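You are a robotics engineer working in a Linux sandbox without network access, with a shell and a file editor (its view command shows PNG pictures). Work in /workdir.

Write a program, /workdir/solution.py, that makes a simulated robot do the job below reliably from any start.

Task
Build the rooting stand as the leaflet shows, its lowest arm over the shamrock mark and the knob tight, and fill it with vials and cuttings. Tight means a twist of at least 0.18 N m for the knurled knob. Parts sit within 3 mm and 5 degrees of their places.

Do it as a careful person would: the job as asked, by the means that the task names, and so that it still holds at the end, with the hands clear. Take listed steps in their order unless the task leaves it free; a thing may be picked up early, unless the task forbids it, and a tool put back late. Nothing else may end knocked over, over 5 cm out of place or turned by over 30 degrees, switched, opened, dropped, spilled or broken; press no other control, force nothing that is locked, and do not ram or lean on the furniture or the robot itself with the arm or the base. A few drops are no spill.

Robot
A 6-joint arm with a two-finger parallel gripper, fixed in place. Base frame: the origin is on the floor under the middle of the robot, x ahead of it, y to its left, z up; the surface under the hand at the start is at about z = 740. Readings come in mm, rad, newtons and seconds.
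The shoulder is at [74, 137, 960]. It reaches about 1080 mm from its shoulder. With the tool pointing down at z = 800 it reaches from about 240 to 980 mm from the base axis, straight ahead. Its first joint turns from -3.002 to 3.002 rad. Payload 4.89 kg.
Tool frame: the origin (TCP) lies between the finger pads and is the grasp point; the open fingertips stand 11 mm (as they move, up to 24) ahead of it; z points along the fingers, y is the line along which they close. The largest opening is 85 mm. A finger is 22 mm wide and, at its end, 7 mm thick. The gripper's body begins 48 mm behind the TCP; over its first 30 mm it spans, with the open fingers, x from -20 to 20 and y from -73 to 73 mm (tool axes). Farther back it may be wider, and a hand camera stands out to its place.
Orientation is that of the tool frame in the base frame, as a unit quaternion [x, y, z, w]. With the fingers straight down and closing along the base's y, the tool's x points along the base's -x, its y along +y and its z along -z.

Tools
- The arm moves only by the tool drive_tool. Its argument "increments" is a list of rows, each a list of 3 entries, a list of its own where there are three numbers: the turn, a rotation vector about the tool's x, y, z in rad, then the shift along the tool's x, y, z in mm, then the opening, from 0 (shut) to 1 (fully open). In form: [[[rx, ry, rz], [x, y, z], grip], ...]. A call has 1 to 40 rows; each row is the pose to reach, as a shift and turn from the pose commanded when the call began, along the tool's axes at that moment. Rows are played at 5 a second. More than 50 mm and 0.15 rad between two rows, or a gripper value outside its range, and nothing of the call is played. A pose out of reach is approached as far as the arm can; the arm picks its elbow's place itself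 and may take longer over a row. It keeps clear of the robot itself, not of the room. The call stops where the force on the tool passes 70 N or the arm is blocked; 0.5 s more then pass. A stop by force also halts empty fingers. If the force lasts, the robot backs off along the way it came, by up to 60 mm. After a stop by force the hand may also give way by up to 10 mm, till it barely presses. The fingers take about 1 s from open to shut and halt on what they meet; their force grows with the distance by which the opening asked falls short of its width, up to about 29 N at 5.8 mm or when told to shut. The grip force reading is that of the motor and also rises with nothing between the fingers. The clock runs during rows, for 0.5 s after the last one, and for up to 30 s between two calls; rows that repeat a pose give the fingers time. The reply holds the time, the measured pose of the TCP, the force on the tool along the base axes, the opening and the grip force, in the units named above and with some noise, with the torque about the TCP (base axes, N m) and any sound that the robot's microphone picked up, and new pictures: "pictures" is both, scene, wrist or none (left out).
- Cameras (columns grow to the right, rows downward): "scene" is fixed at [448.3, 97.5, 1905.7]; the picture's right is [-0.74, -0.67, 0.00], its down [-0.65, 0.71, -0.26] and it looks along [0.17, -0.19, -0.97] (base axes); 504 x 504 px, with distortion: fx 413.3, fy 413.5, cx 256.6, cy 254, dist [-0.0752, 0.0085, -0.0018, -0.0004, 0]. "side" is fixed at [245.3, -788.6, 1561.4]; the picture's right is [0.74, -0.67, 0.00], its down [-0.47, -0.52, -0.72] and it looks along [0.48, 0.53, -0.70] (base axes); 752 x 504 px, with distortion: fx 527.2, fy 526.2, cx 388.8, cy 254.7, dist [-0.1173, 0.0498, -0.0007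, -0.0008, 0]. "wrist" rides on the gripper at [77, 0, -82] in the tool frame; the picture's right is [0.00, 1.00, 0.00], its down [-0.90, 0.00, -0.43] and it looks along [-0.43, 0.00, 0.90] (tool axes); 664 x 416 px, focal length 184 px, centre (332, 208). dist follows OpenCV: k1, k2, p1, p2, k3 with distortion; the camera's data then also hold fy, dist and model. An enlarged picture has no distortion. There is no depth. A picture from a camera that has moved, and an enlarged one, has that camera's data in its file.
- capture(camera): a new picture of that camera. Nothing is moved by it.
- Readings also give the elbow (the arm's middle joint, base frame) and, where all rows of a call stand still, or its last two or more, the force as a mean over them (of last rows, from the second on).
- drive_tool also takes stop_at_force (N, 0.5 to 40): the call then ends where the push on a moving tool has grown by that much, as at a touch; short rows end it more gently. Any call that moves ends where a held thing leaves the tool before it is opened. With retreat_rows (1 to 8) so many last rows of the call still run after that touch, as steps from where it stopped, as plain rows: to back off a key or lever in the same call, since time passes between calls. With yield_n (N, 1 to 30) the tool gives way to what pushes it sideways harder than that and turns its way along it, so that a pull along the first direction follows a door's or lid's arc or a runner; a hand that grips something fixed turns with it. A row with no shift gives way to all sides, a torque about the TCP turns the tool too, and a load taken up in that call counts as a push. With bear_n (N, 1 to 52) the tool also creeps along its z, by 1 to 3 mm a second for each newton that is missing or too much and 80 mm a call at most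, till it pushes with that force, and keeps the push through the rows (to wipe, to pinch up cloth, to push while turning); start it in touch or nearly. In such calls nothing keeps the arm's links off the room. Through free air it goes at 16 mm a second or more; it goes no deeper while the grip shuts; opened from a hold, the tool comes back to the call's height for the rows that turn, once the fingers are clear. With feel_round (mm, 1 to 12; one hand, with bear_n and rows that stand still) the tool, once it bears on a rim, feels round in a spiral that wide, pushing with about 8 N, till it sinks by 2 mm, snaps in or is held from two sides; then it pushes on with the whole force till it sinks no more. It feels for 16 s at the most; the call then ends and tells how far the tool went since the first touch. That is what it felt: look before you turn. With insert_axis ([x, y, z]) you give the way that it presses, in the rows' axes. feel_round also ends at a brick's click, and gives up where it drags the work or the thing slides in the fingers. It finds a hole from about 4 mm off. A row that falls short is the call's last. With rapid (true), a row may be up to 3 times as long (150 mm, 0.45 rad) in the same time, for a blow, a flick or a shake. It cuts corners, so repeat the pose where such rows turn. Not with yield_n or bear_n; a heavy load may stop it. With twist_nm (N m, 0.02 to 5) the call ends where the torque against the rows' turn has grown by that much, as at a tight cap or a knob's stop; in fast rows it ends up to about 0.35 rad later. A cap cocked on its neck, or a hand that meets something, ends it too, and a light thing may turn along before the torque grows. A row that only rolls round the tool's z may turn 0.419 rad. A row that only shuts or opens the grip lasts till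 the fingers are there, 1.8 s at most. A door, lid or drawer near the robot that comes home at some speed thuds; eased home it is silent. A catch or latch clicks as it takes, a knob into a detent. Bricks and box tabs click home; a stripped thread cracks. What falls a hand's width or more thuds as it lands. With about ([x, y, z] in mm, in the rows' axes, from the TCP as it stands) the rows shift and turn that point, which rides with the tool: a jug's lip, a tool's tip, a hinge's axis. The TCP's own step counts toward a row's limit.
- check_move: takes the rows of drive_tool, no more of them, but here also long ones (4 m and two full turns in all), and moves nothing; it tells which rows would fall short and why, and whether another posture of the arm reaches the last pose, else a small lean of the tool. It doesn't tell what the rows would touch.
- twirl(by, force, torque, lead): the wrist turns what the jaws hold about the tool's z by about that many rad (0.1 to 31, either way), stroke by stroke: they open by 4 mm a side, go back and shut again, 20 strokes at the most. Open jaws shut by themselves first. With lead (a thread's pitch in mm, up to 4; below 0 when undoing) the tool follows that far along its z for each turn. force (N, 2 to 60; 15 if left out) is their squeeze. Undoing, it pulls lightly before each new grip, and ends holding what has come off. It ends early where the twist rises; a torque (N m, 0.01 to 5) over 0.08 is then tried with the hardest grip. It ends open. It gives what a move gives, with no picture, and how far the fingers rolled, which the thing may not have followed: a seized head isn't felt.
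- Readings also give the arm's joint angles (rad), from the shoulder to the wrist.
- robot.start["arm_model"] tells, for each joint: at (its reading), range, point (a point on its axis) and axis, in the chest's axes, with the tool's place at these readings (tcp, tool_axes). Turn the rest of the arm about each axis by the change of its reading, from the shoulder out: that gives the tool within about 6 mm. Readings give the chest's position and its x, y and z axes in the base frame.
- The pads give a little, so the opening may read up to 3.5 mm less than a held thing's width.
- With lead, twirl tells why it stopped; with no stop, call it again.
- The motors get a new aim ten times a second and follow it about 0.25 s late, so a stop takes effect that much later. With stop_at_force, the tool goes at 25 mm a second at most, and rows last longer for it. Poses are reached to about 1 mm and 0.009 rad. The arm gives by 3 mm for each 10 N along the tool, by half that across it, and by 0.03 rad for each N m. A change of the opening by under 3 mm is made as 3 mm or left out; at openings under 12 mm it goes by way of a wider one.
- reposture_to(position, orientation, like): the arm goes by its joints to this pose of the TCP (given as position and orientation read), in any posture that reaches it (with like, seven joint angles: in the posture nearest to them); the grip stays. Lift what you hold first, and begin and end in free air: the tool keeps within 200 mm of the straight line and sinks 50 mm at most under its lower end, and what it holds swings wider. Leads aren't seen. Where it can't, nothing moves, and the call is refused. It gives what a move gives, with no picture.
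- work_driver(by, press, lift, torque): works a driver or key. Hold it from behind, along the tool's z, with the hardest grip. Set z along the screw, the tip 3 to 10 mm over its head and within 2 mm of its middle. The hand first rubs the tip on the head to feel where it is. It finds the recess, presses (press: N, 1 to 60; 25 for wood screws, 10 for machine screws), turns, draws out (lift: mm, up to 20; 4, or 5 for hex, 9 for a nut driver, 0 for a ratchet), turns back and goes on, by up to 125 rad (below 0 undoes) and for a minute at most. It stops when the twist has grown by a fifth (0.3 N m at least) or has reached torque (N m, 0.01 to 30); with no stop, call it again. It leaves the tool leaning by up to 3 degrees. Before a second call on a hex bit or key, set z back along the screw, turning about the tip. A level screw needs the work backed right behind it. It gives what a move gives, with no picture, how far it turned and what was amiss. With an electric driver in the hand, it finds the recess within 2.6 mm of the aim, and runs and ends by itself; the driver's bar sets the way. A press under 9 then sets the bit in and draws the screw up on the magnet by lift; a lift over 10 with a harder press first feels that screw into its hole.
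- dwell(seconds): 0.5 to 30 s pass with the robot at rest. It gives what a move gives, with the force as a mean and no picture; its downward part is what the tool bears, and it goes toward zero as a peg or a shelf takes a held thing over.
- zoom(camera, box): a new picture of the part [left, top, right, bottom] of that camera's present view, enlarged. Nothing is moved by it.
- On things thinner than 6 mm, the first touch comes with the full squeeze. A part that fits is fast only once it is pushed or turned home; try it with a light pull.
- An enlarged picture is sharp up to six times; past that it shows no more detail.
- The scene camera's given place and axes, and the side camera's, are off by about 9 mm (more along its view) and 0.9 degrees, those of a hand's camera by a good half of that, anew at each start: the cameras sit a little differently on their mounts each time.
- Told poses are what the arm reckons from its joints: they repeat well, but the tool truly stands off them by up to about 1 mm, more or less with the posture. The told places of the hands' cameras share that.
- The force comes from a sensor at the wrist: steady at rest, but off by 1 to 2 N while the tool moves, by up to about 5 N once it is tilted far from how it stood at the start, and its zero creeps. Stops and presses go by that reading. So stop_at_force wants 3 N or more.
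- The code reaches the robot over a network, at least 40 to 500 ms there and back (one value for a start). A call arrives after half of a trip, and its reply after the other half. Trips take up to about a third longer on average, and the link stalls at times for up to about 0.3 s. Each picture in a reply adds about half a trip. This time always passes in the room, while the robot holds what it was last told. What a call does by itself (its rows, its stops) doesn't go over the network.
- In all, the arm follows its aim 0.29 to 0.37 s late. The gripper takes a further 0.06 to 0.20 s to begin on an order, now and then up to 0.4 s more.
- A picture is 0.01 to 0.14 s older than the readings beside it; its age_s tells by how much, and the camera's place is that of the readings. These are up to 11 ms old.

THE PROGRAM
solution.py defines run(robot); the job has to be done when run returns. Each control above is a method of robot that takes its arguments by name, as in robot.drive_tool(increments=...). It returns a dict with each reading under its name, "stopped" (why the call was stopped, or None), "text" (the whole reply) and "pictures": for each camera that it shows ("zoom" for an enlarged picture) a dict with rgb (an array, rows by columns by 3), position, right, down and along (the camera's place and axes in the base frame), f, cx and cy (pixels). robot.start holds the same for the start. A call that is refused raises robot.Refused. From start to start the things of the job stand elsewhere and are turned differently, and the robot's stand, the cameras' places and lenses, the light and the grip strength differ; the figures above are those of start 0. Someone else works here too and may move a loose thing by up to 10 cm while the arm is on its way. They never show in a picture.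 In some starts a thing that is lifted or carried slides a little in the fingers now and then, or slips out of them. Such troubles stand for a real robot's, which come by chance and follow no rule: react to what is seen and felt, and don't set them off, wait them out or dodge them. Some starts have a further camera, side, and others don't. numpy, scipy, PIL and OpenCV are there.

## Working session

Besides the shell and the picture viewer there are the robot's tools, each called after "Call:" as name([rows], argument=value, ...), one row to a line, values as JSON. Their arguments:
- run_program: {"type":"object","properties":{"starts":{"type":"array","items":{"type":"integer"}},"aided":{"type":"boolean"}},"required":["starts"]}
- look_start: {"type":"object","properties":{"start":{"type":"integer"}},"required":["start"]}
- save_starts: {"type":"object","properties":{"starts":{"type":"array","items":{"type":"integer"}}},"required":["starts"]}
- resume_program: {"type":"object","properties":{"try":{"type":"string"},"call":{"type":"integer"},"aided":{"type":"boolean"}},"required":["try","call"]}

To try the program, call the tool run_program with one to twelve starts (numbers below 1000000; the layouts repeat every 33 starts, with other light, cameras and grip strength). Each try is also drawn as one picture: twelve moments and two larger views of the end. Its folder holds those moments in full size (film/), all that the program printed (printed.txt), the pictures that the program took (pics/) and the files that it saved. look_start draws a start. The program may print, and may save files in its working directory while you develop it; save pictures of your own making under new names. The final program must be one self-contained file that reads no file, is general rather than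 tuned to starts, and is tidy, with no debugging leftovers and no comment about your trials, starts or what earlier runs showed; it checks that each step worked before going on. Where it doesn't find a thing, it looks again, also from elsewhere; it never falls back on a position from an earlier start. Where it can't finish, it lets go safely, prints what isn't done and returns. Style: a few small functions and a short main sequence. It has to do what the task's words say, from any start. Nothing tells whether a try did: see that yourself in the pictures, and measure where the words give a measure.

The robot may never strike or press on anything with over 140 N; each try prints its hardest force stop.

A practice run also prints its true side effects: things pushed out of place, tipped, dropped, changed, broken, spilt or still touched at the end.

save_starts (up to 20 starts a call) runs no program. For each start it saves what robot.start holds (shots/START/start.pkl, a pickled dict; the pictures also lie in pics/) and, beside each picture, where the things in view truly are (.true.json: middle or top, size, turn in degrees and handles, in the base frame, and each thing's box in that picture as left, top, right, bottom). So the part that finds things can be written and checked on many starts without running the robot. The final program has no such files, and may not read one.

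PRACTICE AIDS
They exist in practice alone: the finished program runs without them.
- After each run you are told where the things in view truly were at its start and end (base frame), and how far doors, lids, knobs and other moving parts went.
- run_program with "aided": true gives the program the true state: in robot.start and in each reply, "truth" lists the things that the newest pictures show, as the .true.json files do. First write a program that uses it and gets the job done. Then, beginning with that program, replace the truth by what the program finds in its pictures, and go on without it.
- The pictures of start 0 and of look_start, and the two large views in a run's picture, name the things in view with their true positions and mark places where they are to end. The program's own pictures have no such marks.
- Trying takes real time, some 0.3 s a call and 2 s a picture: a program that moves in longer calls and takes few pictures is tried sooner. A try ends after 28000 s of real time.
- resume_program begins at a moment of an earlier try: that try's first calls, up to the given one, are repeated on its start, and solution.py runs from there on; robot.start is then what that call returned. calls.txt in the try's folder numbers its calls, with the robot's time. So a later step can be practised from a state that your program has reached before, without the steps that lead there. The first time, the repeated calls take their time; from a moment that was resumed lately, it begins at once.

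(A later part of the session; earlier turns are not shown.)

```bash
cd /workdir && cat dev/t43.py; cat dev/show.py; cat dev/p6_bench.py
```

```text
import re,glob,numpy as np
rows=[]
for f in sorted(glob.glob('runs/0[4-5]*_start*/trace.txt')):
    L=[l for l in open(f) if ' view ' not in l]
    cur=None
    for l in L:
        m=re.match(r'\s*\d+ pinch ([\d.]+) ([\d.]+) \[(.*)\]',l)
        if m:
            if cur: rows.append(cur)
            cur=dict(f=f[5:-10],op=float(m[1]),w=float(m[2]),sq=np.mean([float(x) for x in m[3].split()]),S=[],W=[],loads=[],end='');continue
        if cur is None: continue
        m=re.search(r' w ([\d.]+) ([\d.]+) t',l)
        if m:
            if float(m[1])>27: rows.append(cur); cur=None; continue
            cur['S'].append(float(m[2])); cur['W'].append(float(m[1]))
            if 'left the tool' in l: cur['end']+='A'
        m=re.match(r'\s*\d+ load ([\d.]+) ([\d.]+) (\[.*?\]) (\[.*?\])',l)
        if m: cur['loads'].append((float(m[2]),round(float(np.linalg.norm(eval(m[3]))),1),round(eval(m[4])[1])))
        if 'SETBACK' in l: cur['end']+=l.split('SETBACK')[1].strip()
rows=[r for r in rows if r['S']]
print(len(rows))
ok=[r for r in rows if not r['end']]
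print('mean squeeze pct',np.percentile([np.mean(r['S']) for r in ok],[0,2,10,50]))
print('min support pct',np.percentile([min(l[0] for l in r['loads']) for r in ok if r['loads']],[0,2,5,10,50]))
for r in rows:
    if r['end'] or np.mean(r['S'])<.45 or (r['loads'] and (min(l[0] for l in r['loads'])<.7 or max(l[1] for l in r['loads'])>3)): print(r['f'],r['op'],r['w'],'%.2f'%r['sq'],'%.2f'%np.mean(r['S']),sorted(set(r['W'])),r['loads'],r['end'])
exec(open('dev/rp.py').read())
def show(run,s,n,R=None,reach=1.5):
    R=R or records(run,s); r=R[n]; cam=Camera(); cam.mount,cam.grey=r['mount'],r['grey']; v=mkview(r,cam)
    T=things(r['state'])+([Thing(r['load'][0],r['tool']@r['load'][1])] if r['load'] else [])
    im=overlay(v,[t for t in T if t.kind!='leaflet'],reach,1,T); cv2.putText(im,f'{s}:{n}',(5,20),0,.7,(255,255,0),2); return im
if sys.argv[0].endswith("show.py"):
    ims=[]; C={}
    for a in sys.argv[2:]:
        s,ns=a.split(':'); R=records(int(sys.argv[1]),int(s)); ims+=[show(0,s,int(n),R) for n in ns.split(',')]
    sheet(ims,'pics/a.png',3 if len(ims)!=4 else 2)


# ---------------------------------------------------------------- keeping track of the table

LEAFLET_TOP = 260
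SURE = 0.6      # the support above which a thing is surely there


class Bench:
    """What is known of the table: the stand (foot first), the loose things and the leaflet."""

    def __init__(self, hand):
        self.hand, self.level, self.stand, self.loose, self.boards, self.failed = hand, 740.0, [], [], None, []
        scene = hand.robot.start["pictures"]["scene"]
        aim = scene["position"] + np.multiply(scene["along"], (self.level - scene["position"][2]) / scene["along"][2])
        self.facing = np.clip(bearing(aim - hand.arm.shoulder), -62, 62)
        self.centre, self.sways = self.polar(self.facing, 600, 0)[:3, 3], itertools.cycle((0, 9, -9, 20, -20))

    @property
    def things(self):
        return [*self.stand, *self.loose, *(self.boards or ())]

    @property
    def screens(self):
        return self.things + self.hand.held

    @property
    def firm(self):
        """The stand's parts that keep their shape and place; arms droop until the knob clamps them."""
        clamped = any(part.kind == "knob" for part in self.stand)
        return [part for part in self.stand if part.kind not in CUTTINGS and (clamped or part.kind != "arm")]

    def room(self, without=None):
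        floor = self.level + (LEAFLET_TOP if self.boards is None else 0)
        return Room(self.hand.arm, [thing for thing in self.things if thing is not without], floor)

    def neighbours(self, things):
        """The other parts and cuttings that lie close to some things, the nearest first."""
        around = Room(self.hand.arm, things, self.level).tree
        gaps = {other: around.query(other.cloud)[0].min() for other in self.loose if other.kind not in RACKS}
        return [other for other in sorted(gaps, key=gaps.get) if gaps[other] < 50 and other not in things]

    def distrust(self, tools):
        """A cost for tool poses near those that have failed."""
        total = np.zeros(len(tools))
        for pose in self.failed:
            near = norm(tools[:, :3, 3] - pose[:3, 3], axis=1) < 25
            total += 2.0 * near * ramp((tools[:, :3, :3] * pose[:3, :3]).sum((1, 2)), 2.8, 0.3)
        return total

    def polar(self, azimuth, radius, height):
        return shift(*self.hand.arm.shoulder[:2], self.level + height) @ turn("z", azimuth) @ shift(radius)

    def first_free(self, poses, gap=5):
        """The first of some poses at which the hand stands free, or None."""
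        gaps = self.room().gaps(np.array(poses), self.hand.span, self.hand.load)[0]
        return poses[np.argmax(gaps > gap)] if gaps.max() > gap else None

    def vantage(self, options, points, gap, screens=()):
        """Of some poses, each with a cost, the free one that best shows the points, or None."""
        options = sorted(options, key=lambda option: option[1] - 200 * self.hand.sees(option[0], points, screens))
        return self.first_free([pose for pose, _ in options], gap)

    def travel(self, pose):
        """Goes to a pose; a long way leads over whatever may have been put on the table meanwhile."""
        hand = self.hand
        hang = max([55] + [hand.pose[2, 3] - thing.cloud[:, 2].min() for thing in hand.held])
        tallest = SHAPES["foot" if len(self.stand) == 1 else "vial"].high[2]
        far = norm(pose[:2, 3] - hand.pose[:2, 3]) > 110
        hand.glide(self.room().route(hand.pose, pose, hand.span, hand.load, self.level + (tallest + hang + 20) * far))

    def visit(self, poses, *aim):
        """Views from those of the poses that can be reached."""
        views = []
        for pose in poses:
            if self.first_free([pose]) is not None:
                with contextlib.suppress(Blocked):
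                    self.travel(pose)
                    views.append(self.hand.shoot(*aim))
        if not views:
            raise Setback("there is no place to look from")
        return views

    def survey_views(self):
        """Views of the whole table, from other places each time."""
        facing = self.facing + next(self.sways)
        rings = ((480, 180, 0, (-51, -17, 17, 51)), (720, 180, -5, (46, 23, 0, -23, -46)),
                 (800, 20, 10, (-40, -20, 0, 20, 40)))
        return self.visit([self.polar(facing + azimuth, radius, 370) @ pointing(heading, tilt)
                           for radius, heading, tilt, azimuths in rings for azimuth in azimuths])

    def round_views(self, centre, distance, radius, count=6):
        """Views of a centre, with the camera aimed at it from several sides."""
        azimuth, poses = bearing(centre - self.hand.arm.shoulder), []
        for heading, tilts in ((60, (45, 60)), (90, (0, 25)), (135, (-5, -20)), (180, (0, -20)), (270, (0, 25)), (300, (45, 60))):
            lenses = pointing(azimuth + heading, np.array(tilts)) @ self.hand.camera.mount
            lenses[:, :3, 3] = centre - distance * lenses[:, :3, 2]
            poses.append(self.first_free(lenses @ inv(self.hand.camera.mount)))
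        poses = [pose for pose in poses if pose is not None]
        return self.visit([poses[k] for k in np.unique(np.arange(count) * len(poses) // count) if poses], centre, radius)

    def learn_grey(self, views, centre):
        points = centre + np.insert(np.stack(grid(*[np.arange(-250, 250, 8.0)] * 2), -1), 2, 0, axis=1)[None]
        self.hand.camera.grey = np.median(np.vstack([tint(view.sample(points))[view.shows(points)] for view in views]), 0)

    def get_bearings(self):
        """Finds the foot and the camera's true place, then maps everything."""
        hand = self.hand
        hand.set_fingers(OPEN)
        views = self.survey_views()
        self.learn_grey(views, self.centre)
        foot = find_foot(Patch(views, self.centre, 600, self.level))
        if foot is None:
            raise Setback("the foot is not to be seen")
        close = self.round_views(foot.middle, 335, 125)
        self.learn_grey(close, foot.pose[:3, 3])
        foot = find_foot(Patch(close, foot.middle, 220, self.level)) or foot
        for some in (close, close + views):
            calibrate(hand.camera, foot, some)
        fit(foot, close, (3, 3, 1, 0.01, 0.01, 3), reaches=(2, 1))
        trace("calibrated", foot.support, foot.pose[:3, 3], unscrew(inv(Camera().mount) @ hand.camera.mount), "facing", self.facing)  # dev
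        if foot.support < 0.65:
            raise Setback("the foot's pictures do not agree")
        self.level, self.stand = foot.pose[2, 3], [foot]
        self.boards = [board for board in [find_leaflet(views + close, self.level)] if board]
        self.map(views + close, self.centre, 720)
        self.spots = self.inner_spots()

    def inner_spots(self):
        """Places well inside the area over which the things are spread, and so far from the table's edges."""
        corners = np.vstack([self.stand[0].cloud, *(thing.middle for thing in self.things if thing.support > SURE)])
        sides = ConvexHull(corners[:, :2]).equations
        spots = self.centre + np.stack(grid(*[np.arange(-720, 720, 30.0)] * 2, [0]), -1)
        depth = -(spots[:, :2] @ sides[:, :2].T + sides[:, 2]).max(1)
        return np.insert(spots[depth > 0.25 * depth.max(), :2], 2, self.level, axis=1)

    def missing(self, kind):
        """How many things of a kind are not surely accounted for."""
        sure = [*self.stand, *self.hand.held, *(thing for thing in self.loose if thing.support > SURE)]
        return COUNTS[kind] - sum(thing.kind == kind for thing in sure)

    def map(self, views, centre, radius):
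        """Replaces what is known of the loose things within a square."""
        self.loose = [thing for thing in self.loose if abs(thing.middle - centre)[:2].max() > radius - 50
                      or thing.kind in RACKS and radius < 500 and self.is_there([thing], views)]
        patch = Patch(views, centre, radius, self.level, self.boards)
        for kinds, guess in ((RACKS, guess_resting), (PARTS, guess_resting), (CUTTINGS, guess_cuttings)):
            self.loose += confirm([thing for kind in kinds for thing in guess(kind, patch)], patch, self.things, 0.45)
        for heights, kind in itertools.product((range(8, 70, 12), range(70, 220, 14)), COUNTS):
            if self.missing(kind) > 0:
                guesses = (guess_cuttings if kind in CUTTINGS else guess_fallen)(kind, patch, heights, self.things)
                self.loose += confirm(guesses, patch, self.things, SURE)[:self.missing(kind)]
        self.loose = [thing for thing in self.loose
                      if thing.kind in RACKS or thing.support > SURE or self.missing(thing.kind) > 0]
        trace("map", [(thing.kind, thing.middle.round(), round(thing.support, 2)) for thing in self.things if abs(thing.middle - centre)[:2].max() < radius])  # dev

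    def is_there(self, parts, views):
        """False if the views show that a thing, made of these parts, has gone from its place."""
        sure = np.hstack([measure(part, view, set(self.screens) - {part}, 2.5)[3] for part in parts for view in views])
        return len(sure) < 30 or sure.mean() > 0.35

    def stand_is_there(self, views):
        return self.is_there([part for part in self.stand if part.kind in ("foot", "arm")], views)

    def rescan(self, centre):
        """Looks anew at what lies around a place."""
        centre = np.r_[centre[:2], self.level]
        views = self.round_views(centre, 380, 230, 4)
        if not self.stand_is_there(views):
            self.find_stand()
        self.map(views, centre, 210)

    def survey(self):
        """Looks anew at the whole table."""
        views = self.survey_views()
        if not self.stand_is_there(views):
            self.find_stand()
        self.map(views, self.centre, 720)

    def find_stand(self):
        """Finds the stand after it has been moved."""
        views = self.round_views(self.stand[0].middle, 400, 210)
        foot = find_foot(Patch(views, self.stand[0].middle, 260, self.level, self.hand.held), self.stand)
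        if foot is None or foot.support < 0.5:
            raise Setback("the stand is not to be seen")
        move = foot.pose @ inv(self.stand[0].pose)
        trace("stand moved", foot.support, foot.pose[:3, 3], unscrew(inv(self.stand[0].pose) @ foot.pose))  # dev
        for part in self.stand:
            part.pose = move @ part.pose

    def check_stand(self, unmoved):
        """Unless the stand is in place, finds it and calls for a new plan."""
        if not unmoved:
            self.find_stand()
            raise Setback("the stand has been moved")

    def refit_stand(self, views):
        """Corrects small errors in the stand's pose; tells whether it then matches the views."""
        (foot, *firm), before = self.firm, self.stand[0].pose
        fit(foot, views, (3, 3, 0.3, 0.01, 0.01, 0.7), self.screens, (6, 3, 2, 1), firm)
        for part in set(self.stand[1:]) - set(firm):
            part.pose = foot.pose @ inv(before) @ part.pose
        trace("stand", foot.support, unscrew(inv(before) @ foot.pose)[:3], np.degrees(unscrew(inv(before) @ foot.pose)[5]))  # dev
        return foot.support > 0.18
```

```bash
cd /workdir && python3 dev/show.py 53 106:143,144,145,146,148,149 && ls runs/053_start106/ && ls runs/053_start106/film | head -30
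```

```text
calls.txt
film
film.png
pics
printed.txt
solution.py
trace.txt
views0.pkl
views1.pkl
views2.pkl
00_0s.png
01_42s.png
02_67s.png
03_151s.png
04_216s.png
05_302s.png
06_390s.png
07_545s.png
08_843s.png
09_1102s.png
10_1222s.png
11_1394s.png
```

View /workdir/pics/a.png

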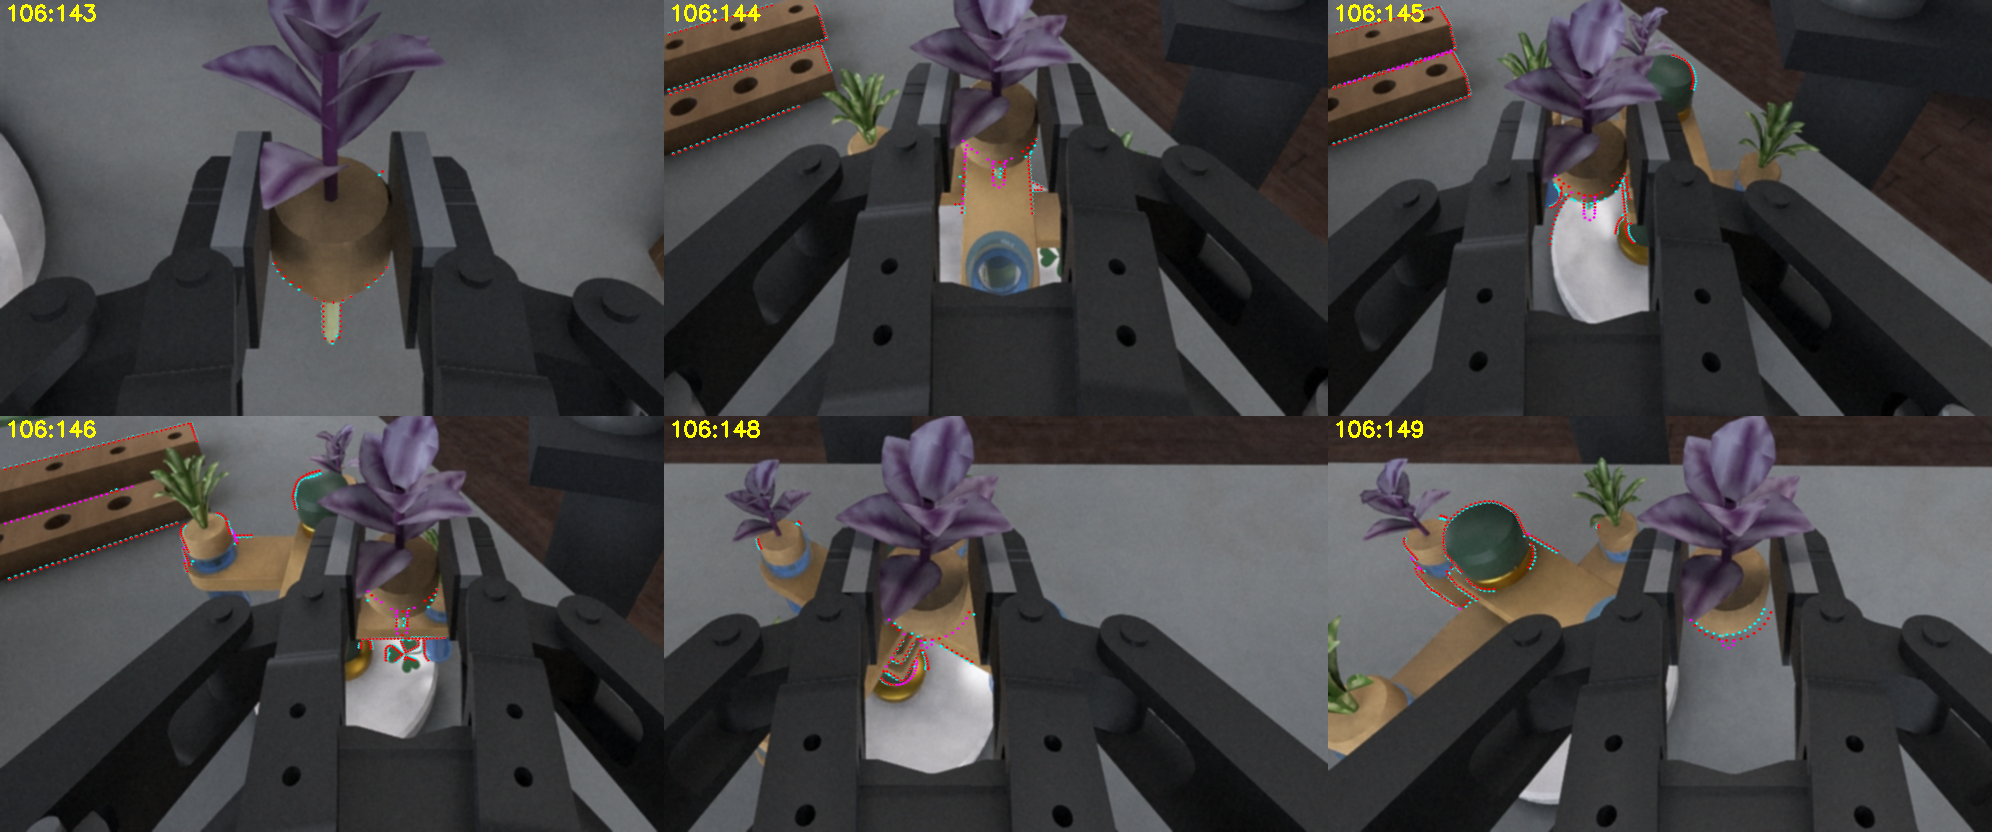

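```bash
cd /workdir && cat dev/resume_head.py dev/resume_tail.py dev/main_resume.py dev/sub.py dev/rp.py; cat dev/resume.json | head -c 600; echo; grep -n "def resting" -A8 dev/p4_find.py; grep -n "def vote" -A12 dev/p*.py; grep -n "RESTS" dev/p4_find.py
```

```text
def run(robot):
    global _BENCH
    import glob, json, os
    run_, s, done = json.load(open('/workdir/dev/resume.json'))
    R = []
    with open(f'/workdir/runs/{run_:03d}_start{s}/views.pkl', 'rb') as f:
        while True:
            try: R.append(pickle.load(f))
            except EOFError: break
    first = pickle.load(open(f'/workdir/shots/{s}/start.pkl', 'rb'))
    class Proxy:
        start = {**first, **{k: v for k, v in robot.start.items() if k in ('position', 'orientation', 'width', 'force', 'finger_force')}}
        def __getattr__(self, k): return getattr(robot, k)
    bench = _BENCH = Bench(Hand(Proxy())); hand = bench.hand; st = R[-1]['state']
    hand.camera.mount, hand.camera.grey = R[-1]['mount'], R[-1]['grey']; bench.level = st['level']
    bench.stand, bench.loose, bench.boards = ([Thing(k, p) for k, p in st[key]] for key in ('stand', 'loose', 'boards'))
    for t in bench.things: t.support = .8
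    g = np.stack(grid(np.arange(-250, 251, 30), np.arange(-250, 251, 30), [0]), -1); bench.spots = g + bench.centre
    bench.stand = bench.stand[:1]; steps = leaflet_steps(bench.stand[0])
    for step in steps[:done]:
        step.thing = Thing(step.kind, step.target); bench.stand.append(step.thing)
    hand.opening = hand.width; hand.move(backed(hand.pose), step=10)


def resumed(robot, s, done):
    global _BENCH
    first = pickle.load(open(f'/workdir/shots/{s}/start.pkl', 'rb'))
    class Proxy:
        start = {**first, **{k: v for k, v in robot.start.items() if k in ('position', 'orientation', 'width', 'force', 'finger_force')}}
        def __getattr__(self, k): return getattr(robot, k)
    bench = _BENCH = Bench(Hand(Proxy())); steps = []
    plain = bench.map
    def first_map(*a):
        steps.extend(leaflet_steps(bench.stand[0]))
        for step in steps[:done]:
            step.thing = Thing(step.kind, step.target); bench.stand.append(step.thing)
        bench.map = plain; plain(*a)
    bench.map = first_map
    bench.hand.move(raised(bench.hand.pose, 100))
    explore(bench)
    return bench, steps


def run(robot):
    global _BENCH
    import glob, json, os
    run_, s, done = json.load(open('/workdir/dev/resume.json'))
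    R = []
    with open(f'/workdir/runs/{run_:03d}_start{s}/views.pkl', 'rb') as f:
        while True:
            try: R.append(pickle.load(f))
            except EOFError: break
    first = pickle.load(open(f'/workdir/shots/{s}/start.pkl', 'rb'))
    class Proxy:
        start = {**first, **{k: v for k, v in robot.start.items() if k in ('position', 'orientation', 'width', 'force', 'finger_force')}}
        def __getattr__(self, k): return getattr(robot, k)
    bench = _BENCH = Bench(Hand(Proxy())); hand = bench.hand; st = R[-1]['state']
    hand.camera.mount, hand.camera.grey = R[-1]['mount'], R[-1]['grey']; bench.level = st['level']
    bench.stand, bench.loose, bench.boards = ([Thing(k, p) for k, p in st[key]] for key in ('stand', 'loose', 'boards'))
    for t in bench.things: t.support = .8
    g = np.stack(grid(np.arange(-250, 251, 30), np.arange(-250, 251, 30), [0]), -1); bench.spots = g + bench.centre
    bench.stand = bench.stand[:1]; steps = leaflet_steps(bench.stand[0])
    for step in steps[:done]:
        step.thing = Thing(step.kind, step.target); bench.stand.append(step.thing)
    hand.opening = hand.width; hand.move(backed(hand.pose), step=10)
    try:
        for step in steps[done:]:
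            do_step(bench, step)
        print("done")
    except Unfinished as reason:
        print("Not finished:", reason)
    bench.round_views(bench.stand[0].middle + 40 * UP, 330, 160)
def sub(f,*pairs):
    f='/workdir/dev/'+f; s=open(f).read()
    for a,b in pairs:
        assert s.count(a)==1,(f,a,s.count(a)); s=s.replace(a,b)
    open(f,'w').write(s)
import glob, os
def trace(*a): pass
def keep(*a): pass
for f in sorted(glob.glob('dev/p[1-9]_*.py'))+['dev/dbg.py']: exec(compile(open(f).read(),f,'exec'))
def records(run,s):
    R=[]
    for name in sorted(glob.glob(f'runs/{run:03d}_start{s}/views*.pkl')):
      with open(name,'rb') as f:
        while True:
            try: R.append(pickle.load(f))
            except EOFError: break
    return R
def mkview(r,cam):
    p=dict(r['pic']); p['rgb']=cv2.imdecode(p['rgb'],1); return View(p,cam,r['tool'],r['width'])
def start_of(s): return pickle.load(open(f'shots/{s if s<20 else 0}/start.pkl','rb'))
def load(run,s):
    R=records(run,s); cam=Camera(); cam.mount,cam.grey=R[-1]['mount'],R[-1]['grey']
    return R,cam,[mkview(r,cam) for r in R]
def things(st,keys=('stand','loose','boards')): return [Thing(k,p) for key in keys for k,p in st[key]]
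def truth(s):
    T={}
    for f in glob.glob(f'shots/{s%33}/pics/*.true.json'):
        for t in json.load(open(f))['things']: T[(t['name'],round(t['centre'][0]/10),round(t['centre'][1]/10))]=t
    return list(T.values())
[13,7,11]

58:def resting(kind, tilt):
59-    """The pose of a thing that rests at a tilt with its middle over the origin; leaves give way."""
60-    shape = SHAPES[kind]
61-    pose = turn("x", tilt) @ shift(*-shape.middle)
62-    return shift(z=-min(apply(pose, solid.corners)[:, 2].min() for solid in shape.solids if solid.crisp)) @ pose
63-
64-
65-def guess_resting(kind, patch):
66-    """Rough poses for things of a kind that rest on the table."""
dev/p4_find.py:12:def vote(views, points, colour, screens=()):
dev/p4_find.py-13-    """The share of the views that show a colour at the points."""
dev/p4_find.py-14-    total, count = np.zeros((2, *points.shape[:-1]), np.float32)
dev/p4_find.py-15-    for view in views:
dev/p4_find.py-16-        shown = unhidden(view, points, screens)
dev/p4_find.py-17-        if shown.any():
dev/p4_find.py-18-            total[shown] += view.likeness(view.sample(points)[shown], colour)
dev/p4_find.py-19-            count += shown
dev/p4_find.py-20-    return total / np.maximum(count, min(2, len(views)))
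dev/p4_find.py-21-
dev/p4_find.py-22-
dev/p4_find.py-23-class Patch:
dev/p4_find.py-24-    """A square of the table's plane as some views show it."""
--
dev/p4_find.py:33:    def votes(self, colour, height, known=()):
dev/p4_find.py-34-        return vote(self.views, self.points + height * UP, colour, [*self.screens, *known])
dev/p4_find.py-35-
dev/p4_find.py-36-    def peaks(self, answers, least):
dev/p4_find.py-37-        """Places on the table where a stack of answers peaks, each with the layer that peaks there."""
dev/p4_find.py-38-        best = answers.max(0) * self.table
dev/p4_find.py-39-        tops = np.argwhere((best == ndimage.maximum_filter(best, int(33 / CELL))) & (best > least))
dev/p4_find.py-40-        return [(self.points[i, j], answers[:, i, j].argmax()) for i, j in tops[np.argsort(-best[tuple(tops.T)])[:10]]]
dev/p4_find.py-41-
dev/p4_find.py-42-    def blobs(self, colour, heights, known=()):
dev/p4_find.py-43-        """Places above the table where the views agree on a spot of some colour that is none of the known things."""
dev/p4_find.py-44-        votes = np.array([self.votes(colour, height, known) ** 2 for height in heights])
dev/p4_find.py-45-        answers = ndimage.gaussian_filter(votes, (0, 2, 2)) - ndimage.gaussian_filter(votes, (0, 8, 8))
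6:RESTS = {"foot": (0,), "tall rack": (0,), "low rack": (0,), "arm": (0,), "collar": (0, 180), "washer": (0,), "sleeve": (0, 90),
68:    for tilt in RESTS[kind]:
```

```bash
cd /workdir && cat dev/p1_geom.py dev/p3_see.py dev/p4_find.py
```

```text
import contextlib
import itertools

import cv2
import numpy as np
from scipy import ndimage
from scipy.spatial import ConvexHull, cKDTree
from scipy.spatial.transform import Rotation

# Lengths are in mm, poses are 4 x 4 matrices in the base frame.
UP = np.array([0.0, 0.0, 1.0])
CHANCE = np.random.default_rng(0)


# ---------------------------------------------------------------- geometry

def turn(axis, degrees):
    """Rotation about the x, y or z axis as a pose; degrees may be an array."""
    angle = np.radians(degrees)
    i, j = {"x": (1, 2), "y": (2, 0), "z": (0, 1)}[axis]
    pose = np.zeros(np.shape(angle) + (4, 4)) + np.eye(4)
    pose[..., i, i] = pose[..., j, j] = np.cos(angle)
    pose[..., j, i], pose[..., i, j] = np.sin(angle), -np.sin(angle)
    return pose


def shift(x=0.0, y=0.0, z=0.0):
    offset = np.stack(np.broadcast_arrays(x, y, z), -1)
    pose = np.zeros(offset.shape[:-1] + (4, 4)) + np.eye(4)
    pose[..., :3, 3] = offset
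    return pose


def screw(vector):
    """Pose from a shift and a rotation vector; there may be a row of these."""
    pose = shift(*vector.T[:3])
    pose[..., :3, :3] = Rotation.from_rotvec(vector[..., 3:]).as_matrix()
    return pose


def unscrew(pose):
    return np.r_[pose[:3, 3], Rotation.from_matrix(pose[:3, :3]).as_rotvec()]


def apply(pose, points):
    return points @ np.swapaxes(pose[..., :3, :3], -1, -2) + pose[..., None, :3, 3]


def pointing(heading, tilt):
    """Tool pointing down, then tilted towards its heading; a positive tilt has the camera on top."""
    return turn("z", heading) @ turn("x", 180) @ turn("y", tilt)


def grid(*axes):
    return [a.ravel() for a in np.meshgrid(*axes, indexing="ij")]


def bearing(vector):
    return np.degrees(np.arctan2(vector[1], vector[0]))


inv, norm = np.linalg.inv, np.linalg.norm


# ---------------------------------------------------------------- the arm

class Kinematics:
    """Closed-form model of the arm in its elbow-up, wrist-down posture."""
    UPPER, FORE, SIDE, WRIST, TOOL = 425.0, 392.0, 134.0, 100.0, 242.0
    MOUNT = turn("x", -90) @ turn("z", 180)
    LEAST_LIFT = ((20, 30, 45, 80, 110, 125), (-45, -20, -13, -9, 0, 12))

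    def __init__(self, start):
        model = start["arm_model"]
        self.shoulder = np.add(start["chest position"], model["point"][0])
        self.low, self.high = np.degrees(np.delete(model["range"], 2, 0)).T + [[4], [-4]]
        self.low[[0, 2, 3, 4]], self.high[[0, 2, 4]] = (-104, 14, -38, 14), (120, 150, 143)

    def joints(self, tool):
        """Joint angles in degrees for tool poses; NaN where out of reach or too near the robot's body."""
        wrist = tool[..., :3, 3] - self.TOOL * tool[..., :3, 2] - self.shoulder
        with np.errstate(invalid="ignore"):
            radial = np.sqrt(wrist[..., 0] ** 2 + wrist[..., 1] ** 2 - self.SIDE ** 2)
            pan = np.degrees(np.arctan2(wrist[..., 1], wrist[..., 0]) - np.arctan2(self.SIDE, radial))
            local = turn("z", -pan) @ tool
            pitch = np.arctan2(-local[..., 0, 2], -local[..., 2, 2])
            swing = np.degrees(np.arccos(local[..., 1, 2]))
            out, up = radial - self.WRIST * np.cos(pitch), wrist[..., 2] + self.WRIST * np.sin(pitch)
            elbow = np.arccos((out ** 2 + up ** 2 - self.UPPER ** 2 - self.FORE ** 2) / (2 * self.UPPER * self.FORE))
            lift = np.arctan2(out, up) - np.arctan2(self.FORE * np.sin(elbow), self.UPPER + self.FORE * np.cos(elbow))
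            lift, elbow, pitch = np.degrees([lift, elbow, pitch])
            rest = turn("x", swing) @ turn("y", -pitch) @ local @ self.MOUNT.T
            roll = np.degrees(np.arctan2(rest[..., 0, 2], rest[..., 0, 0]))
            q = np.stack([pan, lift, elbow, lift + elbow - pitch, swing, roll], -1)
            valid = ((q > self.low) & (q < self.high)).all(-1) & (lift > np.interp(pan, *self.LEAST_LIFT))
        valid &= norm(tool[..., :2, 3] - self.shoulder[:2], axis=-1) > 235
        return np.where(valid[..., None], q, np.nan)

    def strain(self, q):
        """A cost that grows as joints near their ends."""
        return (np.clip(1 - np.minimum(q - self.low, self.high - q) / 20, 0, 1) ** 2).sum(-1)

    def frames(self, q):
        """Poses of the forearm's end, the wrist link and the tool."""
        fore = (shift(*self.shoulder) @ turn("z", q[..., 0]) @ turn("y", q[..., 1]) @ shift(z=self.UPPER)
                @ turn("y", q[..., 2]) @ shift(z=self.FORE))
        link = fore @ shift(y=self.SIDE) @ turn("y", -q[..., 3])
        tool = (link @ shift(x=self.WRIST) @ turn("x", -q[..., 4]) @ turn("y", q[..., 5])
                @ shift(y=self.TOOL) @ self.MOUNT)
        return fore, link, tool


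# ---------------------------------------------------------------- seeing

# Hue, its tolerance and the least saturation, all measured against the table's grey.
COLOURS = {"brass": (-78, 13, 0.30), "post": (-62, 34, 0.13), "wood": (-55, 17, 0.16), "oak": (-57, 15, 0.16),
           "green": (-150, 28, 0.13), "blue": (137, 35, 0.13), "leaf": (-110, 25, 0.20), "stem": (-102, 30, 0.14),
           "purple": (48, 42, 0.12)}
# The least lightness of what has no colour.
WHITES = {"table": -0.8, "paper": 0.05, "marble": 0.2}


def ramp(value, middle, width):
    return np.clip((value - middle) / width + 0.5, 0, 1)


def tint(rgb):
    level = np.log(rgb + np.float32(4))
    return np.stack([level[..., 0] - level[..., 1], level[..., 2] - level[..., 1], level[..., 1]], -1)


class Camera:
    """The hand camera's place on the tool, and how it sees the table's grey."""

    def __init__(self):
        self.mount = shift(76.7, 0, -81.6) @ turn("y", -25.5) @ turn("z", 90)
        self.grey = np.array([0.0, 0.0, 4.8])


class View:
    """A picture with the tool's pose and the fingers' opening at that moment."""

    def __init__(self, picture, camera, tool, width):
        self.rgb = cv2.GaussianBlur(picture["rgb"], (0, 0), 0.9)
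        self.focal, self.centre = picture["f"], np.array([picture["cx"], picture["cy"]]) - 0.5
        self.camera, self.tool, self.gripper = camera, tool, gripper_solids(width)

    @property
    def pose(self):
        return self.tool @ self.camera.mount

    def project(self, points):
        """Pixels and depths of points."""
        local = (points - self.pose[:3, 3]) @ self.pose[:3, :3]
        depth = np.maximum(local[..., 2], 1)
        return self.focal * local[..., :2] / depth[..., None] + self.centre, depth

    def shows(self, points):
        """Which points lie in the picture and clear of the gripper."""
        pixels, depth = self.project(points)
        shown = (depth > 20) & ((pixels > 4) & (pixels < np.subtract(self.rgb.shape[1::-1], 5))).all(-1)
        for solid in self.gripper:
            corners = self.project(apply(self.tool, solid.corners))[0]
            sides = ConvexHull(corners).equations
            shown[shown] = (pixels[shown] @ sides[:, :2].T + sides[:, 2]).max(-1) > 0
        return shown

    def sample(self, points):
        pixels = self.project(points)[0].astype(np.float32)
        return cv2.remap(self.rgb, pixels, None, cv2.INTER_LINEAR, borderMode=cv2.BORDER_REPLICATE).astype(np.float32)

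    def likeness(self, rgb, colour):
        """From 0 to 1: how well pixels match a named colour."""
        red, blue, light = np.moveaxis(tint(rgb) - self.camera.grey, -1, 0)
        saturation = np.hypot(red, blue)
        if colour in WHITES:
            return ramp(-saturation, -0.17, 0.1) * ramp(light, WHITES[colour], 0.3)
        hue, tolerance, least = COLOURS[colour]
        off = (np.degrees(np.arctan2(blue, red)) - hue + 180) % 360 - 180
        like = ramp(saturation, least, 0.8 * least) * ramp(-abs(off), -tolerance, 0.6 * tolerance)
        return like * (0.5 + 0.5 * ramp(light / 0.2 - off / 6, -0.5, 1.2)) if colour == "oak" else like


def fingertip(width):
    """How far the fingertips stand ahead of the TCP."""
    return np.sqrt(57.15 ** 2 - (width / 2 - 5.1) ** 2) - 32.6


def gripper_solids(width):
    """The two fingers and the palm."""
    tip = fingertip(width)
    return [Solid("", [oblong(13, 5, tip + 2) + [0, side * (width / 2 + 4.2), 0],
                       oblong(15, 10, tip - 45) + [0, side * (width / 2 + 9.2), 0],
                       oblong(22, 25, -60) + [0, side * (width / 4 + 36), 0]])
            for side in (-1, 1)] + [Solid("", [oblong(22, 45, -46), oblong(30, 45, -80)])]


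def contours(shape, eye):
    """Loops that bound a shape seen from eye: each piece's points, outward normals and solid."""
    towards = shape.middle - eye
    across = np.linalg.svd(towards[None])[2][1:]
    pieces = []
    for solid in shape.solids:
        if solid.crisp:
            rays = solid.corners - eye
            flat = rays @ across.T / np.maximum(rays @ towards, 1)[:, None] * 1e5
            hull = cv2.convexHull(flat.astype(np.float32), returnPoints=False)[:, 0]
            pieces.append((solid.corners[np.r_[hull, hull[0]]], solid, None))
    for near, far in shape.holes:
        pieces += [(near, shape.solids[0], far), (far, shape.solids[0], near)]
    for loop, solid, other in pieces:
        points, heading = along(loop, 2.0)
        normals = np.cross(heading, points - eye)
        normals /= np.maximum(norm(normals, axis=1, keepdims=True), 1e-6)
        outward = np.sign(((points - loop.mean(0)) * normals).sum(1, keepdims=True))
        normals *= outward if other is None else -outward
        keep = abs((heading * (points - eye)).sum(1)) < 0.97 * norm(points - eye, axis=1)
        if solid.colour == "marble":
            keep &= points[:, 2] > 22
        if other is not None:
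            through = eye + (points - eye) * (other[0, 2] - eye[2]) / (points[:, 2:] - eye[2])
            keep &= np.array([cv2.pointPolygonTest(other[:, :2].astype(np.float32), p, True) > -0.05
                              for p in through[:, :2]])
        for piece in shape.solids:
            if piece is not solid:
                alike = piece.colour == solid.colour
                keep &= piece.crossing(eye, points, 0.5 if alike else -0.1) > (1e6 if alike else 1)
        yield points[keep], normals[keep], solid


def unhidden(view, points, others):
    """Which points no other thing hides."""
    eye, clear = view.pose[:3, 3], view.shows(points)
    for other in others:
        rays, towards = points[clear] - eye, other.middle - eye
        near = clear.copy()
        near[clear] = (rays @ towards) ** 2 > (towards @ towards - other.shape.radius ** 2) * (rays ** 2).sum(1)
        if near.any():
            local = apply(inv(other.pose), np.vstack([eye, points[near]]))
            clear[near] = np.min([solid.crossing(local[0], local[1:], 0.7) for solid in other.shape.solids], 0) > 1
    return clear


def find_edges(view, points, normals, colour, reach):
    """How far out along the normals a colour (any, for None) ends, how sure that is, and a pixel's size."""
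    pixel = view.project(points)[1] / view.focal
    step = np.maximum(reach / 9, 0.8 * pixel)
    offsets = np.arange(-13, 14) * step[:, None]
    rgb = view.sample(points[:, None] + offsets[..., None] * normals[:, None])
    slope = norm(rgb[:, 4:-2] - rgb[:, 2:-4], axis=-1)
    gate = np.ones_like(slope)
    if colour:
        like = view.likeness(rgb, colour)
        inside, outside = np.maximum(like[:, :-6], like[:, 1:-5]), np.minimum(like[:, 6:], like[:, 5:-1])
        gate = inside * (1 - (0.85 if colour in ("wood", *WHITES) else 1) * outside)
    window = np.exp(-0.5 * (offsets[:, 3:-3] / np.maximum(reach, 2.5 * pixel)[:, None]) ** 2)
    rows, best = np.arange(len(points)), (np.sqrt(slope) * gate * window)[:, 1:-1].argmax(1) + 1
    before, at, after = (slope[rows, best + k] for k in (-1, 0, 1))
    fraction = np.clip(0.5 * (after - before) / np.maximum(2 * at - before - after, 1e-3), -0.7, 0.7)
    return (best - 10 + fraction) * step, ramp(gate[rows, best], 0.25, 0.5) * ramp(at, 5, 6), pixel


def measure(thing, view, others, reach, coloured=True):
    """The thing's expected outline in a view against the picture: points, normals, offsets, sureness, pixel size."""
    found = [np.zeros((0, 9))]
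    if view.project(thing.middle)[1] > 20:
        for points, normals, solid in contours(thing.shape, apply(inv(thing.pose), view.pose[:3, 3])[0]):
            points, normals = apply(thing.pose, points), normals @ thing.pose[:3, :3].T
            seen = unhidden(view, points, others)
            if seen.any():
                edges = find_edges(view, points[seen], normals[seen], solid.colour if coloured else None, reach)
                found.append(np.column_stack([points[seen], normals[seen], *edges]))
    found = np.vstack(found)
    return found[:, :3], found[:, 3:6], *found[:, 6:].T


def leverage(frame, points, normals):
    """How far small shifts and turns about a frame's axes move points along their normals."""
    normals = normals @ frame[:3, :3]
    return np.c_[normals, np.cross(apply(inv(frame), points), normals)]


def solve(rows, offsets, sure, pixel, reach, slack, moved):
    """Robust least squares for the step that explains the offsets, held back by slack."""
    noise, step = 4 * np.hypot(0.5 * pixel, 0.1), np.zeros(len(slack))
    for scale in (0.7, 0.35, 0.2):
        misfit = (offsets - rows @ step) / np.maximum(scale * reach, 0.35 * noise)
        weighted = rows.T * sure / (1 + misfit ** 2) ** 2 / noise ** 2
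        step = np.linalg.solve(weighted @ rows + np.diag(slack ** -2), weighted @ offsets - moved / slack ** 2)
    return step


def agreement(offsets, sure, pixel):
    return (sure * np.exp(-0.5 * (offsets / np.hypot(pixel, 0.5)) ** 2)).sum() / max(len(sure), 25)


def in_place(thing, view, others):
    """Whether a view shows a thing just where it is thought to be, by its colour or, in glare, by its outline."""
    others = [other for other in others if other is not thing]
    return (agreement(*measure(thing, view, others, 1.5)[2:]) > 0.3
            or agreement(*measure(thing, view, others, 4, coloured=False)[2:]) > 0.42)


def fit(thing, views, slack, others=(), reaches=(8, 4, 2, 1), riders=(), held=False):
    """Moves a thing, and what rides on it, until the outlines match the views; the match is its support.

    slack tells how freely it may shift (mm) and turn (degrees) about its middle, along the base's axes.
    For a held thing these are the tool's axes, and its pose is the one in the last view.
    """
    slack, moved, group = np.r_[slack[:3], np.radians(slack[3:])], np.zeros(6), (thing, *riders)
    for reach in (*reaches, reaches[-1]):
        frame, found = shift(*thing.middle), []
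        if held:
            frame[:3, :3] = views[-1].tool[:3, :3]
        for view, part in itertools.product(views, group):
            carry = view.tool @ inv(views[-1].tool) if held else np.eye(4)
            screens = [other for other in dict.fromkeys((*others, *group)) if other is not part]
            points, normals, *edges = measure(Thing(part.kind, carry @ part.pose), view, screens, reach)
            found.append(np.column_stack([leverage(carry @ frame, points, normals), *edges]))
        found = np.vstack(found)
        step = solve(found[:, :6], *found[:, 6:].T, reach, slack, moved)
        moved += step
        for part in group:
            part.pose = frame @ screw(step) @ inv(frame) @ part.pose
    thing.support = agreement(*found[:, 6:].T)
    return thing


def calibrate(camera, foot, views):
    """Finds the camera's true place on the tool together with the foot's pose."""
    slack, moved = np.r_[[8] * 3, [0.02] * 3, 30, 30, 3, 1e-4, 1e-4, 0.5], np.zeros(12)
    for reach in (16, 12, 8, 5, 3, 2, 1, 1):
        found = []
        for view in views:
            points, normals, *edges = measure(foot, view, (), reach)
            found.append(np.column_stack([-leverage(view.pose, points, normals),
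                                          leverage(foot.pose, points, normals), *edges]))
        found = np.vstack(found)
        step = solve(found[:, :12], *found[:, 12:].T, reach, slack, moved)
        camera.mount, foot.pose, moved = camera.mount @ screw(step[:6]), foot.pose @ screw(step[6:]), moved + step
    foot.support = agreement(*found[:, 12:].T)


# ---------------------------------------------------------------- finding things

# The ways in which each kind can rest on a table, as tilts of its axis.
RESTS = {"foot": (0,), "tall rack": (0,), "low rack": (0,), "arm": (0,), "collar": (0, 180), "washer": (0,), "sleeve": (0, 90),
         "spacer": (0, 90), "knob": (0, 90, 180), "vial": (0, 87)}
ON_TABLE, FREE = (15, 15, 0.3, 0.3, 0.3, 15), (8, 8, 8, 15, 15, 15)
CELL = 3.0


def vote(views, points, colour, screens=()):
    """The share of the views that show a colour at the points."""
    total, count = np.zeros((2, *points.shape[:-1]), np.float32)
    for view in views:
        shown = unhidden(view, points, screens)
        if shown.any():
            total[shown] += view.likeness(view.sample(points)[shown], colour)
            count += shown
    return total / np.maximum(count, min(2, len(views)))


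class Patch:
    """A square of the table's plane as some views show it."""

    def __init__(self, views, centre, radius, level, screens=()):
        steps = np.arange(-radius, radius, CELL)
        self.views, self.level, self.screens = views, level, screens
        self.points = np.stack(np.broadcast_arrays(centre[0] + steps, centre[1] + steps[:, None], level), -1)
        self.grey = vote(views, self.points, "table", screens)
        self.table = ndimage.uniform_filter(self.grey, int(150 / CELL)) > 0.2

    def votes(self, colour, height, known=()):
        return vote(self.views, self.points + height * UP, colour, [*self.screens, *known])

    def peaks(self, answers, least):
        """Places on the table where a stack of answers peaks, each with the layer that peaks there."""
        best = answers.max(0) * self.table
        tops = np.argwhere((best == ndimage.maximum_filter(best, int(33 / CELL))) & (best > least))
        return [(self.points[i, j], answers[:, i, j].argmax()) for i, j in tops[np.argsort(-best[tuple(tops.T)])[:10]]]

    def blobs(self, colour, heights, known=()):
        """Places above the table where the views agree on a spot of some colour that is none of the known things."""
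        votes = np.array([self.votes(colour, height, known) ** 2 for height in heights])
        answers = ndimage.gaussian_filter(votes, (0, 2, 2)) - ndimage.gaussian_filter(votes, (0, 8, 8))
        return [place + heights[k] * UP for place, k in self.peaks(answers, 0.12)]


def stencil(points):
    """A filter that answers to a patch with this outline."""
    half = int(abs(points[:, :2]).max() / CELL) + 4
    patch = np.zeros((2 * half + 1,) * 2, np.uint8)
    cv2.fillConvexPoly(patch, cv2.convexHull(np.round(points[:, :2] / CELL + half).astype(np.int32)), 1)
    border = cv2.dilate(patch, np.ones((5, 5), np.uint8)) - patch
    return patch / patch.sum() - border / border.sum()


def resting(kind, tilt):
    """The pose of a thing that rests at a tilt with its middle over the origin; leaves give way."""
    shape = SHAPES[kind]
    pose = turn("x", tilt) @ shift(*-shape.middle)
    return shift(z=-min(apply(pose, solid.corners)[:, 2].min() for solid in shape.solids if solid.crisp)) @ pose


def guess_resting(kind, patch):
    """Rough poses for things of a kind that rest on the table."""
    shape = SHAPES[kind]
    for tilt in RESTS[kind]:
        rest = resting(kind, tilt)
        body = apply(rest, shape.solids[0].corners if tilt % 180 == 0 else shape.cloud)
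        votes = patch.votes(shape.colour, 0.8 * body[:, 2].max())
        yaws = range(0, 180, 10) if shape.high[0] > 80 or tilt % 180 else [0]
        answers = np.array([cv2.filter2D(votes, -1, stencil(apply(turn("z", yaw), body))) for yaw in yaws])
        for place, k in patch.peaks(answers, 0.3):
            spins = (0, 180) if kind == "arm" or (tilt % 180 and kind in ("vial", "knob")) else (0,)
            for spin, slide in itertools.product(spins, (0, -25, 25) if kind in RACKS else (0,)):
                yield Thing(kind, shift(*place) @ turn("z", yaws[k] + spin) @ shift(slide) @ rest)


def guess_fallen(kind, patch, heights, known):
    """Rough poses for things that may lie anyhow after a fall: those that best fill each spot of their colour."""
    shape = SHAPES[kind]
    body = CHANCE.choice(shape.cloud[shape.solids[0].depth(shape.cloud) < 1], 48) - shape.middle
    probes = body + np.multiply.outer((-2, 5), np.sign(body) * (abs(body) > 0.7 * abs(body).max(0)))
    for place in patch.blobs(shape.colour, heights, known)[:6]:
        poses = shift(*place)[None]
        for size in np.geomspace(1, 0.06, 9):
            moves = CHANCE.normal(size=(600, 6)) * np.repeat((0.3 * size * shape.radius, 2 * size ** 1.5), 3)
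            poses = np.vstack([poses, poses[np.arange(600) % len(poses)] @ screw(moves)])
            within, around = (vote(patch.views, apply(poses, points), shape.colour, known) for points in probes)
            poses = poses[np.argsort((0.5 * around ** 2 - within ** 2).mean(1))[:15]]
        for flip, roll in itertools.product((0, 180), (0, -20, 20)):
            yield Thing(kind, poses[0] @ turn("y", flip) @ turn("x", roll) @ shift(*-shape.middle), odd=True)


def guess_cuttings(kind, patch, heights=range(12, 110, 16), known=()):
    """Rough poses for cuttings in any position: leaves first, then the cork and stem that go with them."""
    colour, views = SHAPES[kind].solids[-1].colour, patch.views
    yaw, tilt = np.array([(yaw, tilt) for tilt in range(0, 121, 8)
                          for yaw in np.linspace(0, 360, 1 + int(45 * np.sin(np.radians(tilt))), endpoint=False)]).T
    turns = turn("z", yaw) @ turn("y", tilt)
    cork = np.vstack([circle(9, -3)[:-1:6], circle(9, 3)[3::6], np.outer([-12, 0], UP)])
    stem, leaves = np.outer(np.arange(-36, -19, 4), UP), np.outer(np.arange(18, 50, 4), UP)
    for place in patch.blobs(colour, heights, known):
        poses = np.vstack([shift(*place) @ turns @ shift(z=-way) for way in (24, 32, 40, 48)])
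        poses = poses[poses[:, 2, 3] > patch.level + 8]
        for _ in range(2):
            corks = vote(views, apply(poses, cork), "oak", patch.screens).mean(1)
            scores = (corks ** 2 + 0.4 * vote(views, apply(poses, stem), "stem", patch.screens).mean(1)
                      + 0.4 * vote(views, apply(poses, leaves), colour, patch.screens).mean(1))
            best = poses[scores.argmax()]
            near = turns[turns[:, :3, 2] @ best[:3, 2] > 0.9]
            poses = np.vstack([shift(*best[:3, 3] + offset) @ near for offset in itertools.product((-4, 0, 4), repeat=3)])
        yield Thing(kind, best @ shift(z=-7))


def landmarks(views):
    """Places of the features that two views have in common."""
    sift, marks, found = cv2.SIFT_create(1500, contrastThreshold=0.02), [], [np.zeros((0, 3))]
    for view in views:
        keys, codes = sift.detectAndCompute(cv2.cvtColor(view.rgb, cv2.COLOR_RGB2GRAY), None)
        if len(keys) > 2:
            rays = np.insert((cv2.KeyPoint_convert(keys) - view.centre) / view.focal, 2, 1, axis=1)
            marks.append((view.pose[:3, 3], rays @ view.pose[:3, :3].T / norm(rays, axis=1, keepdims=True), codes))
    for (eye, rays, codes), (other_eye, other_rays, other_codes) in itertools.combinations(marks, 2):
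        pairs = [(a.queryIdx, a.trainIdx) for a, b in cv2.BFMatcher().knnMatch(codes, other_codes, 2)
                 if a.distance < 0.8 * b.distance]
        first, second = np.array(pairs, int).reshape(-1, 2).T
        across, between = np.cross(rays[first], other_rays[second]), other_eye - eye
        sine = norm(across, axis=1) + 1e-9
        way = (np.cross(between, other_rays[second]) * across).sum(1) / sine ** 2
        meet = (sine > 0.15) & (abs(across @ between) < 2 * sine) & (way > 100)
        found.append((eye + rays[first] * way[:, None])[meet])
    return np.vstack(found)


def find_leaflet(views, level):
    """The leaning board that carries most of the features above the table, or None."""
    points, best = landmarks(views) - level * UP, np.zeros((0, 3))
    points = points[(points[:, 2] > 30) & (points[:, 2] < 260)]
    for yaw in range(360):
        lean = turn("z", yaw) @ turn("y", -30)
        local = points @ lean[:3, :3]
        for axis, extent in ((0, 8), (1, 390)) if len(local) else ():
            local = local[np.argsort(local[:, axis])]
            ends = np.searchsorted(local[:, axis], local[:, axis] + extent)
            first = (ends - np.arange(len(ends))).argmax()
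            local = local[first:ends[first]]
        if len(local) > len(best):
            best, facing = local, yaw
    if len(best) < 20:
        return None
    place = shift(np.median(best[:, 0]) / np.cos(np.radians(30)), np.percentile(best[:, 1], (1, 99)).mean(), level)
    return fit(Thing("leaflet", turn("z", facing) @ place), views, (2, 30, 0.3, 0.3, 0.3, 1), reaches=(30, 20, 10))


def find_foot(patch, stand=()):
    """The foot's best match on a patch; stand is the foot as last seen, with the parts on it."""
    marks = [("green", [solid.corners.mean(0) for solid in SHAPES["foot"].solids[-3:]])]
    marks += [("oak", apply(inv(stand[0].pose) @ part.pose, np.outer((30, 40, 50), (1, 0, 0)) + 12 * UP))
              for part in stand if part.kind == "arm"]
    feet = []
    for foot in (*guess_resting("foot", patch), *(Thing("foot", last.pose) for last in stand[:1])):
        poses = foot.pose @ turn("z", np.arange(0, 360, 3))
        scores = sum(vote(patch.views, apply(poses, np.array(points)), colour).mean(1) for colour, points in marks)
        foot.pose = poses[scores.argmax()]
        riders = [Thing(part.kind, foot.pose @ inv(stand[0].pose) @ part.pose) for part in stand[1:]]
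        feet.append(fit(foot, patch.views, ON_TABLE, patch.screens, (12, 8, 4, 2, 1), riders))
    return max(feet, key=lambda foot: foot.support, default=None)


def settle(thing, views, others, level, reaches):
    """Fits a loose thing. A cutting leans, and its plug lies on the table unless it is clearly propped up."""
    slack = FREE if thing.odd else ON_TABLE
    height = apply(thing.pose, thing.shape.solids[0].corners)[:, 2].min() - level
    if thing.kind in CUTTINGS and height < 5:
        thing.pose, slack = shift(z=0.5 - height) @ thing.pose, (8, 8, 0.5, 8, 8, 15)
    return fit(thing, views, slack, others, reaches)


def clash(thing, other):
    """Whether two things would take up the same room."""
    if norm(thing.middle - other.middle) > thing.shape.radius + other.shape.radius:
        return False
    for first, second in ((thing, other), (other, thing)):
        corners = first.shape.solids[0].corners
        if (second.depth(apply(first.pose, (corners + corners.mean(0)) / 2)) > 0.5).mean() > 0.15:
            return True
    return False


def confirm(guesses, patch, known, least):
    """The guesses that the views bear out and that are not known yet, the best matches first."""
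    guesses = [fit(thing, patch.views, FREE if thing.odd else ON_TABLE, known, (10, 5, 2, 1))
               for thing in guesses if not any(clash(thing, other) for other in known)]
    found = []
    for thing in sorted(guesses, key=lambda guess: 0.12 * (guess.pose[2, 2] < -0.9) - guess.support):
        if thing.support > least and not any(clash(thing, other) for other in (*known, *found)):
            found.append(settle(thing, patch.views, known, patch.level, (2, 1)))
    return found
```

```bash
cd /workdir && grep -n "" runs/053_start106/calls.txt | awk -F'[ :]+' '{print}' | grep -n "12[3-5][0-9]\.[0-9]" | cut -c1-160 | head -40
```

```text
535:535:535 1230.4 s dwell
536:536:536 1231.5 s dwell
537:537:537 1232.7 s dwell
538:538:538 1233.8 s dwell
539:539:539 1235.0 s dwell
540:540:540 1236.3 s dwell
541:541:541 1238.9 s drive_tool
542:542:542 1239.1 s zoom
543:543:543 1246.5 s drive_tool
544:544:544 1250.7 s drive_tool
545:545:545 1250.8 s zoom
546:546:546 1253.0 s drive_tool
547:547:547 1253.1 s zoom
548:548:548 1255.7 s drive_tool
549:549:549 1255.9 s zoom
550:550:550 1259.0 s drive_tool
```

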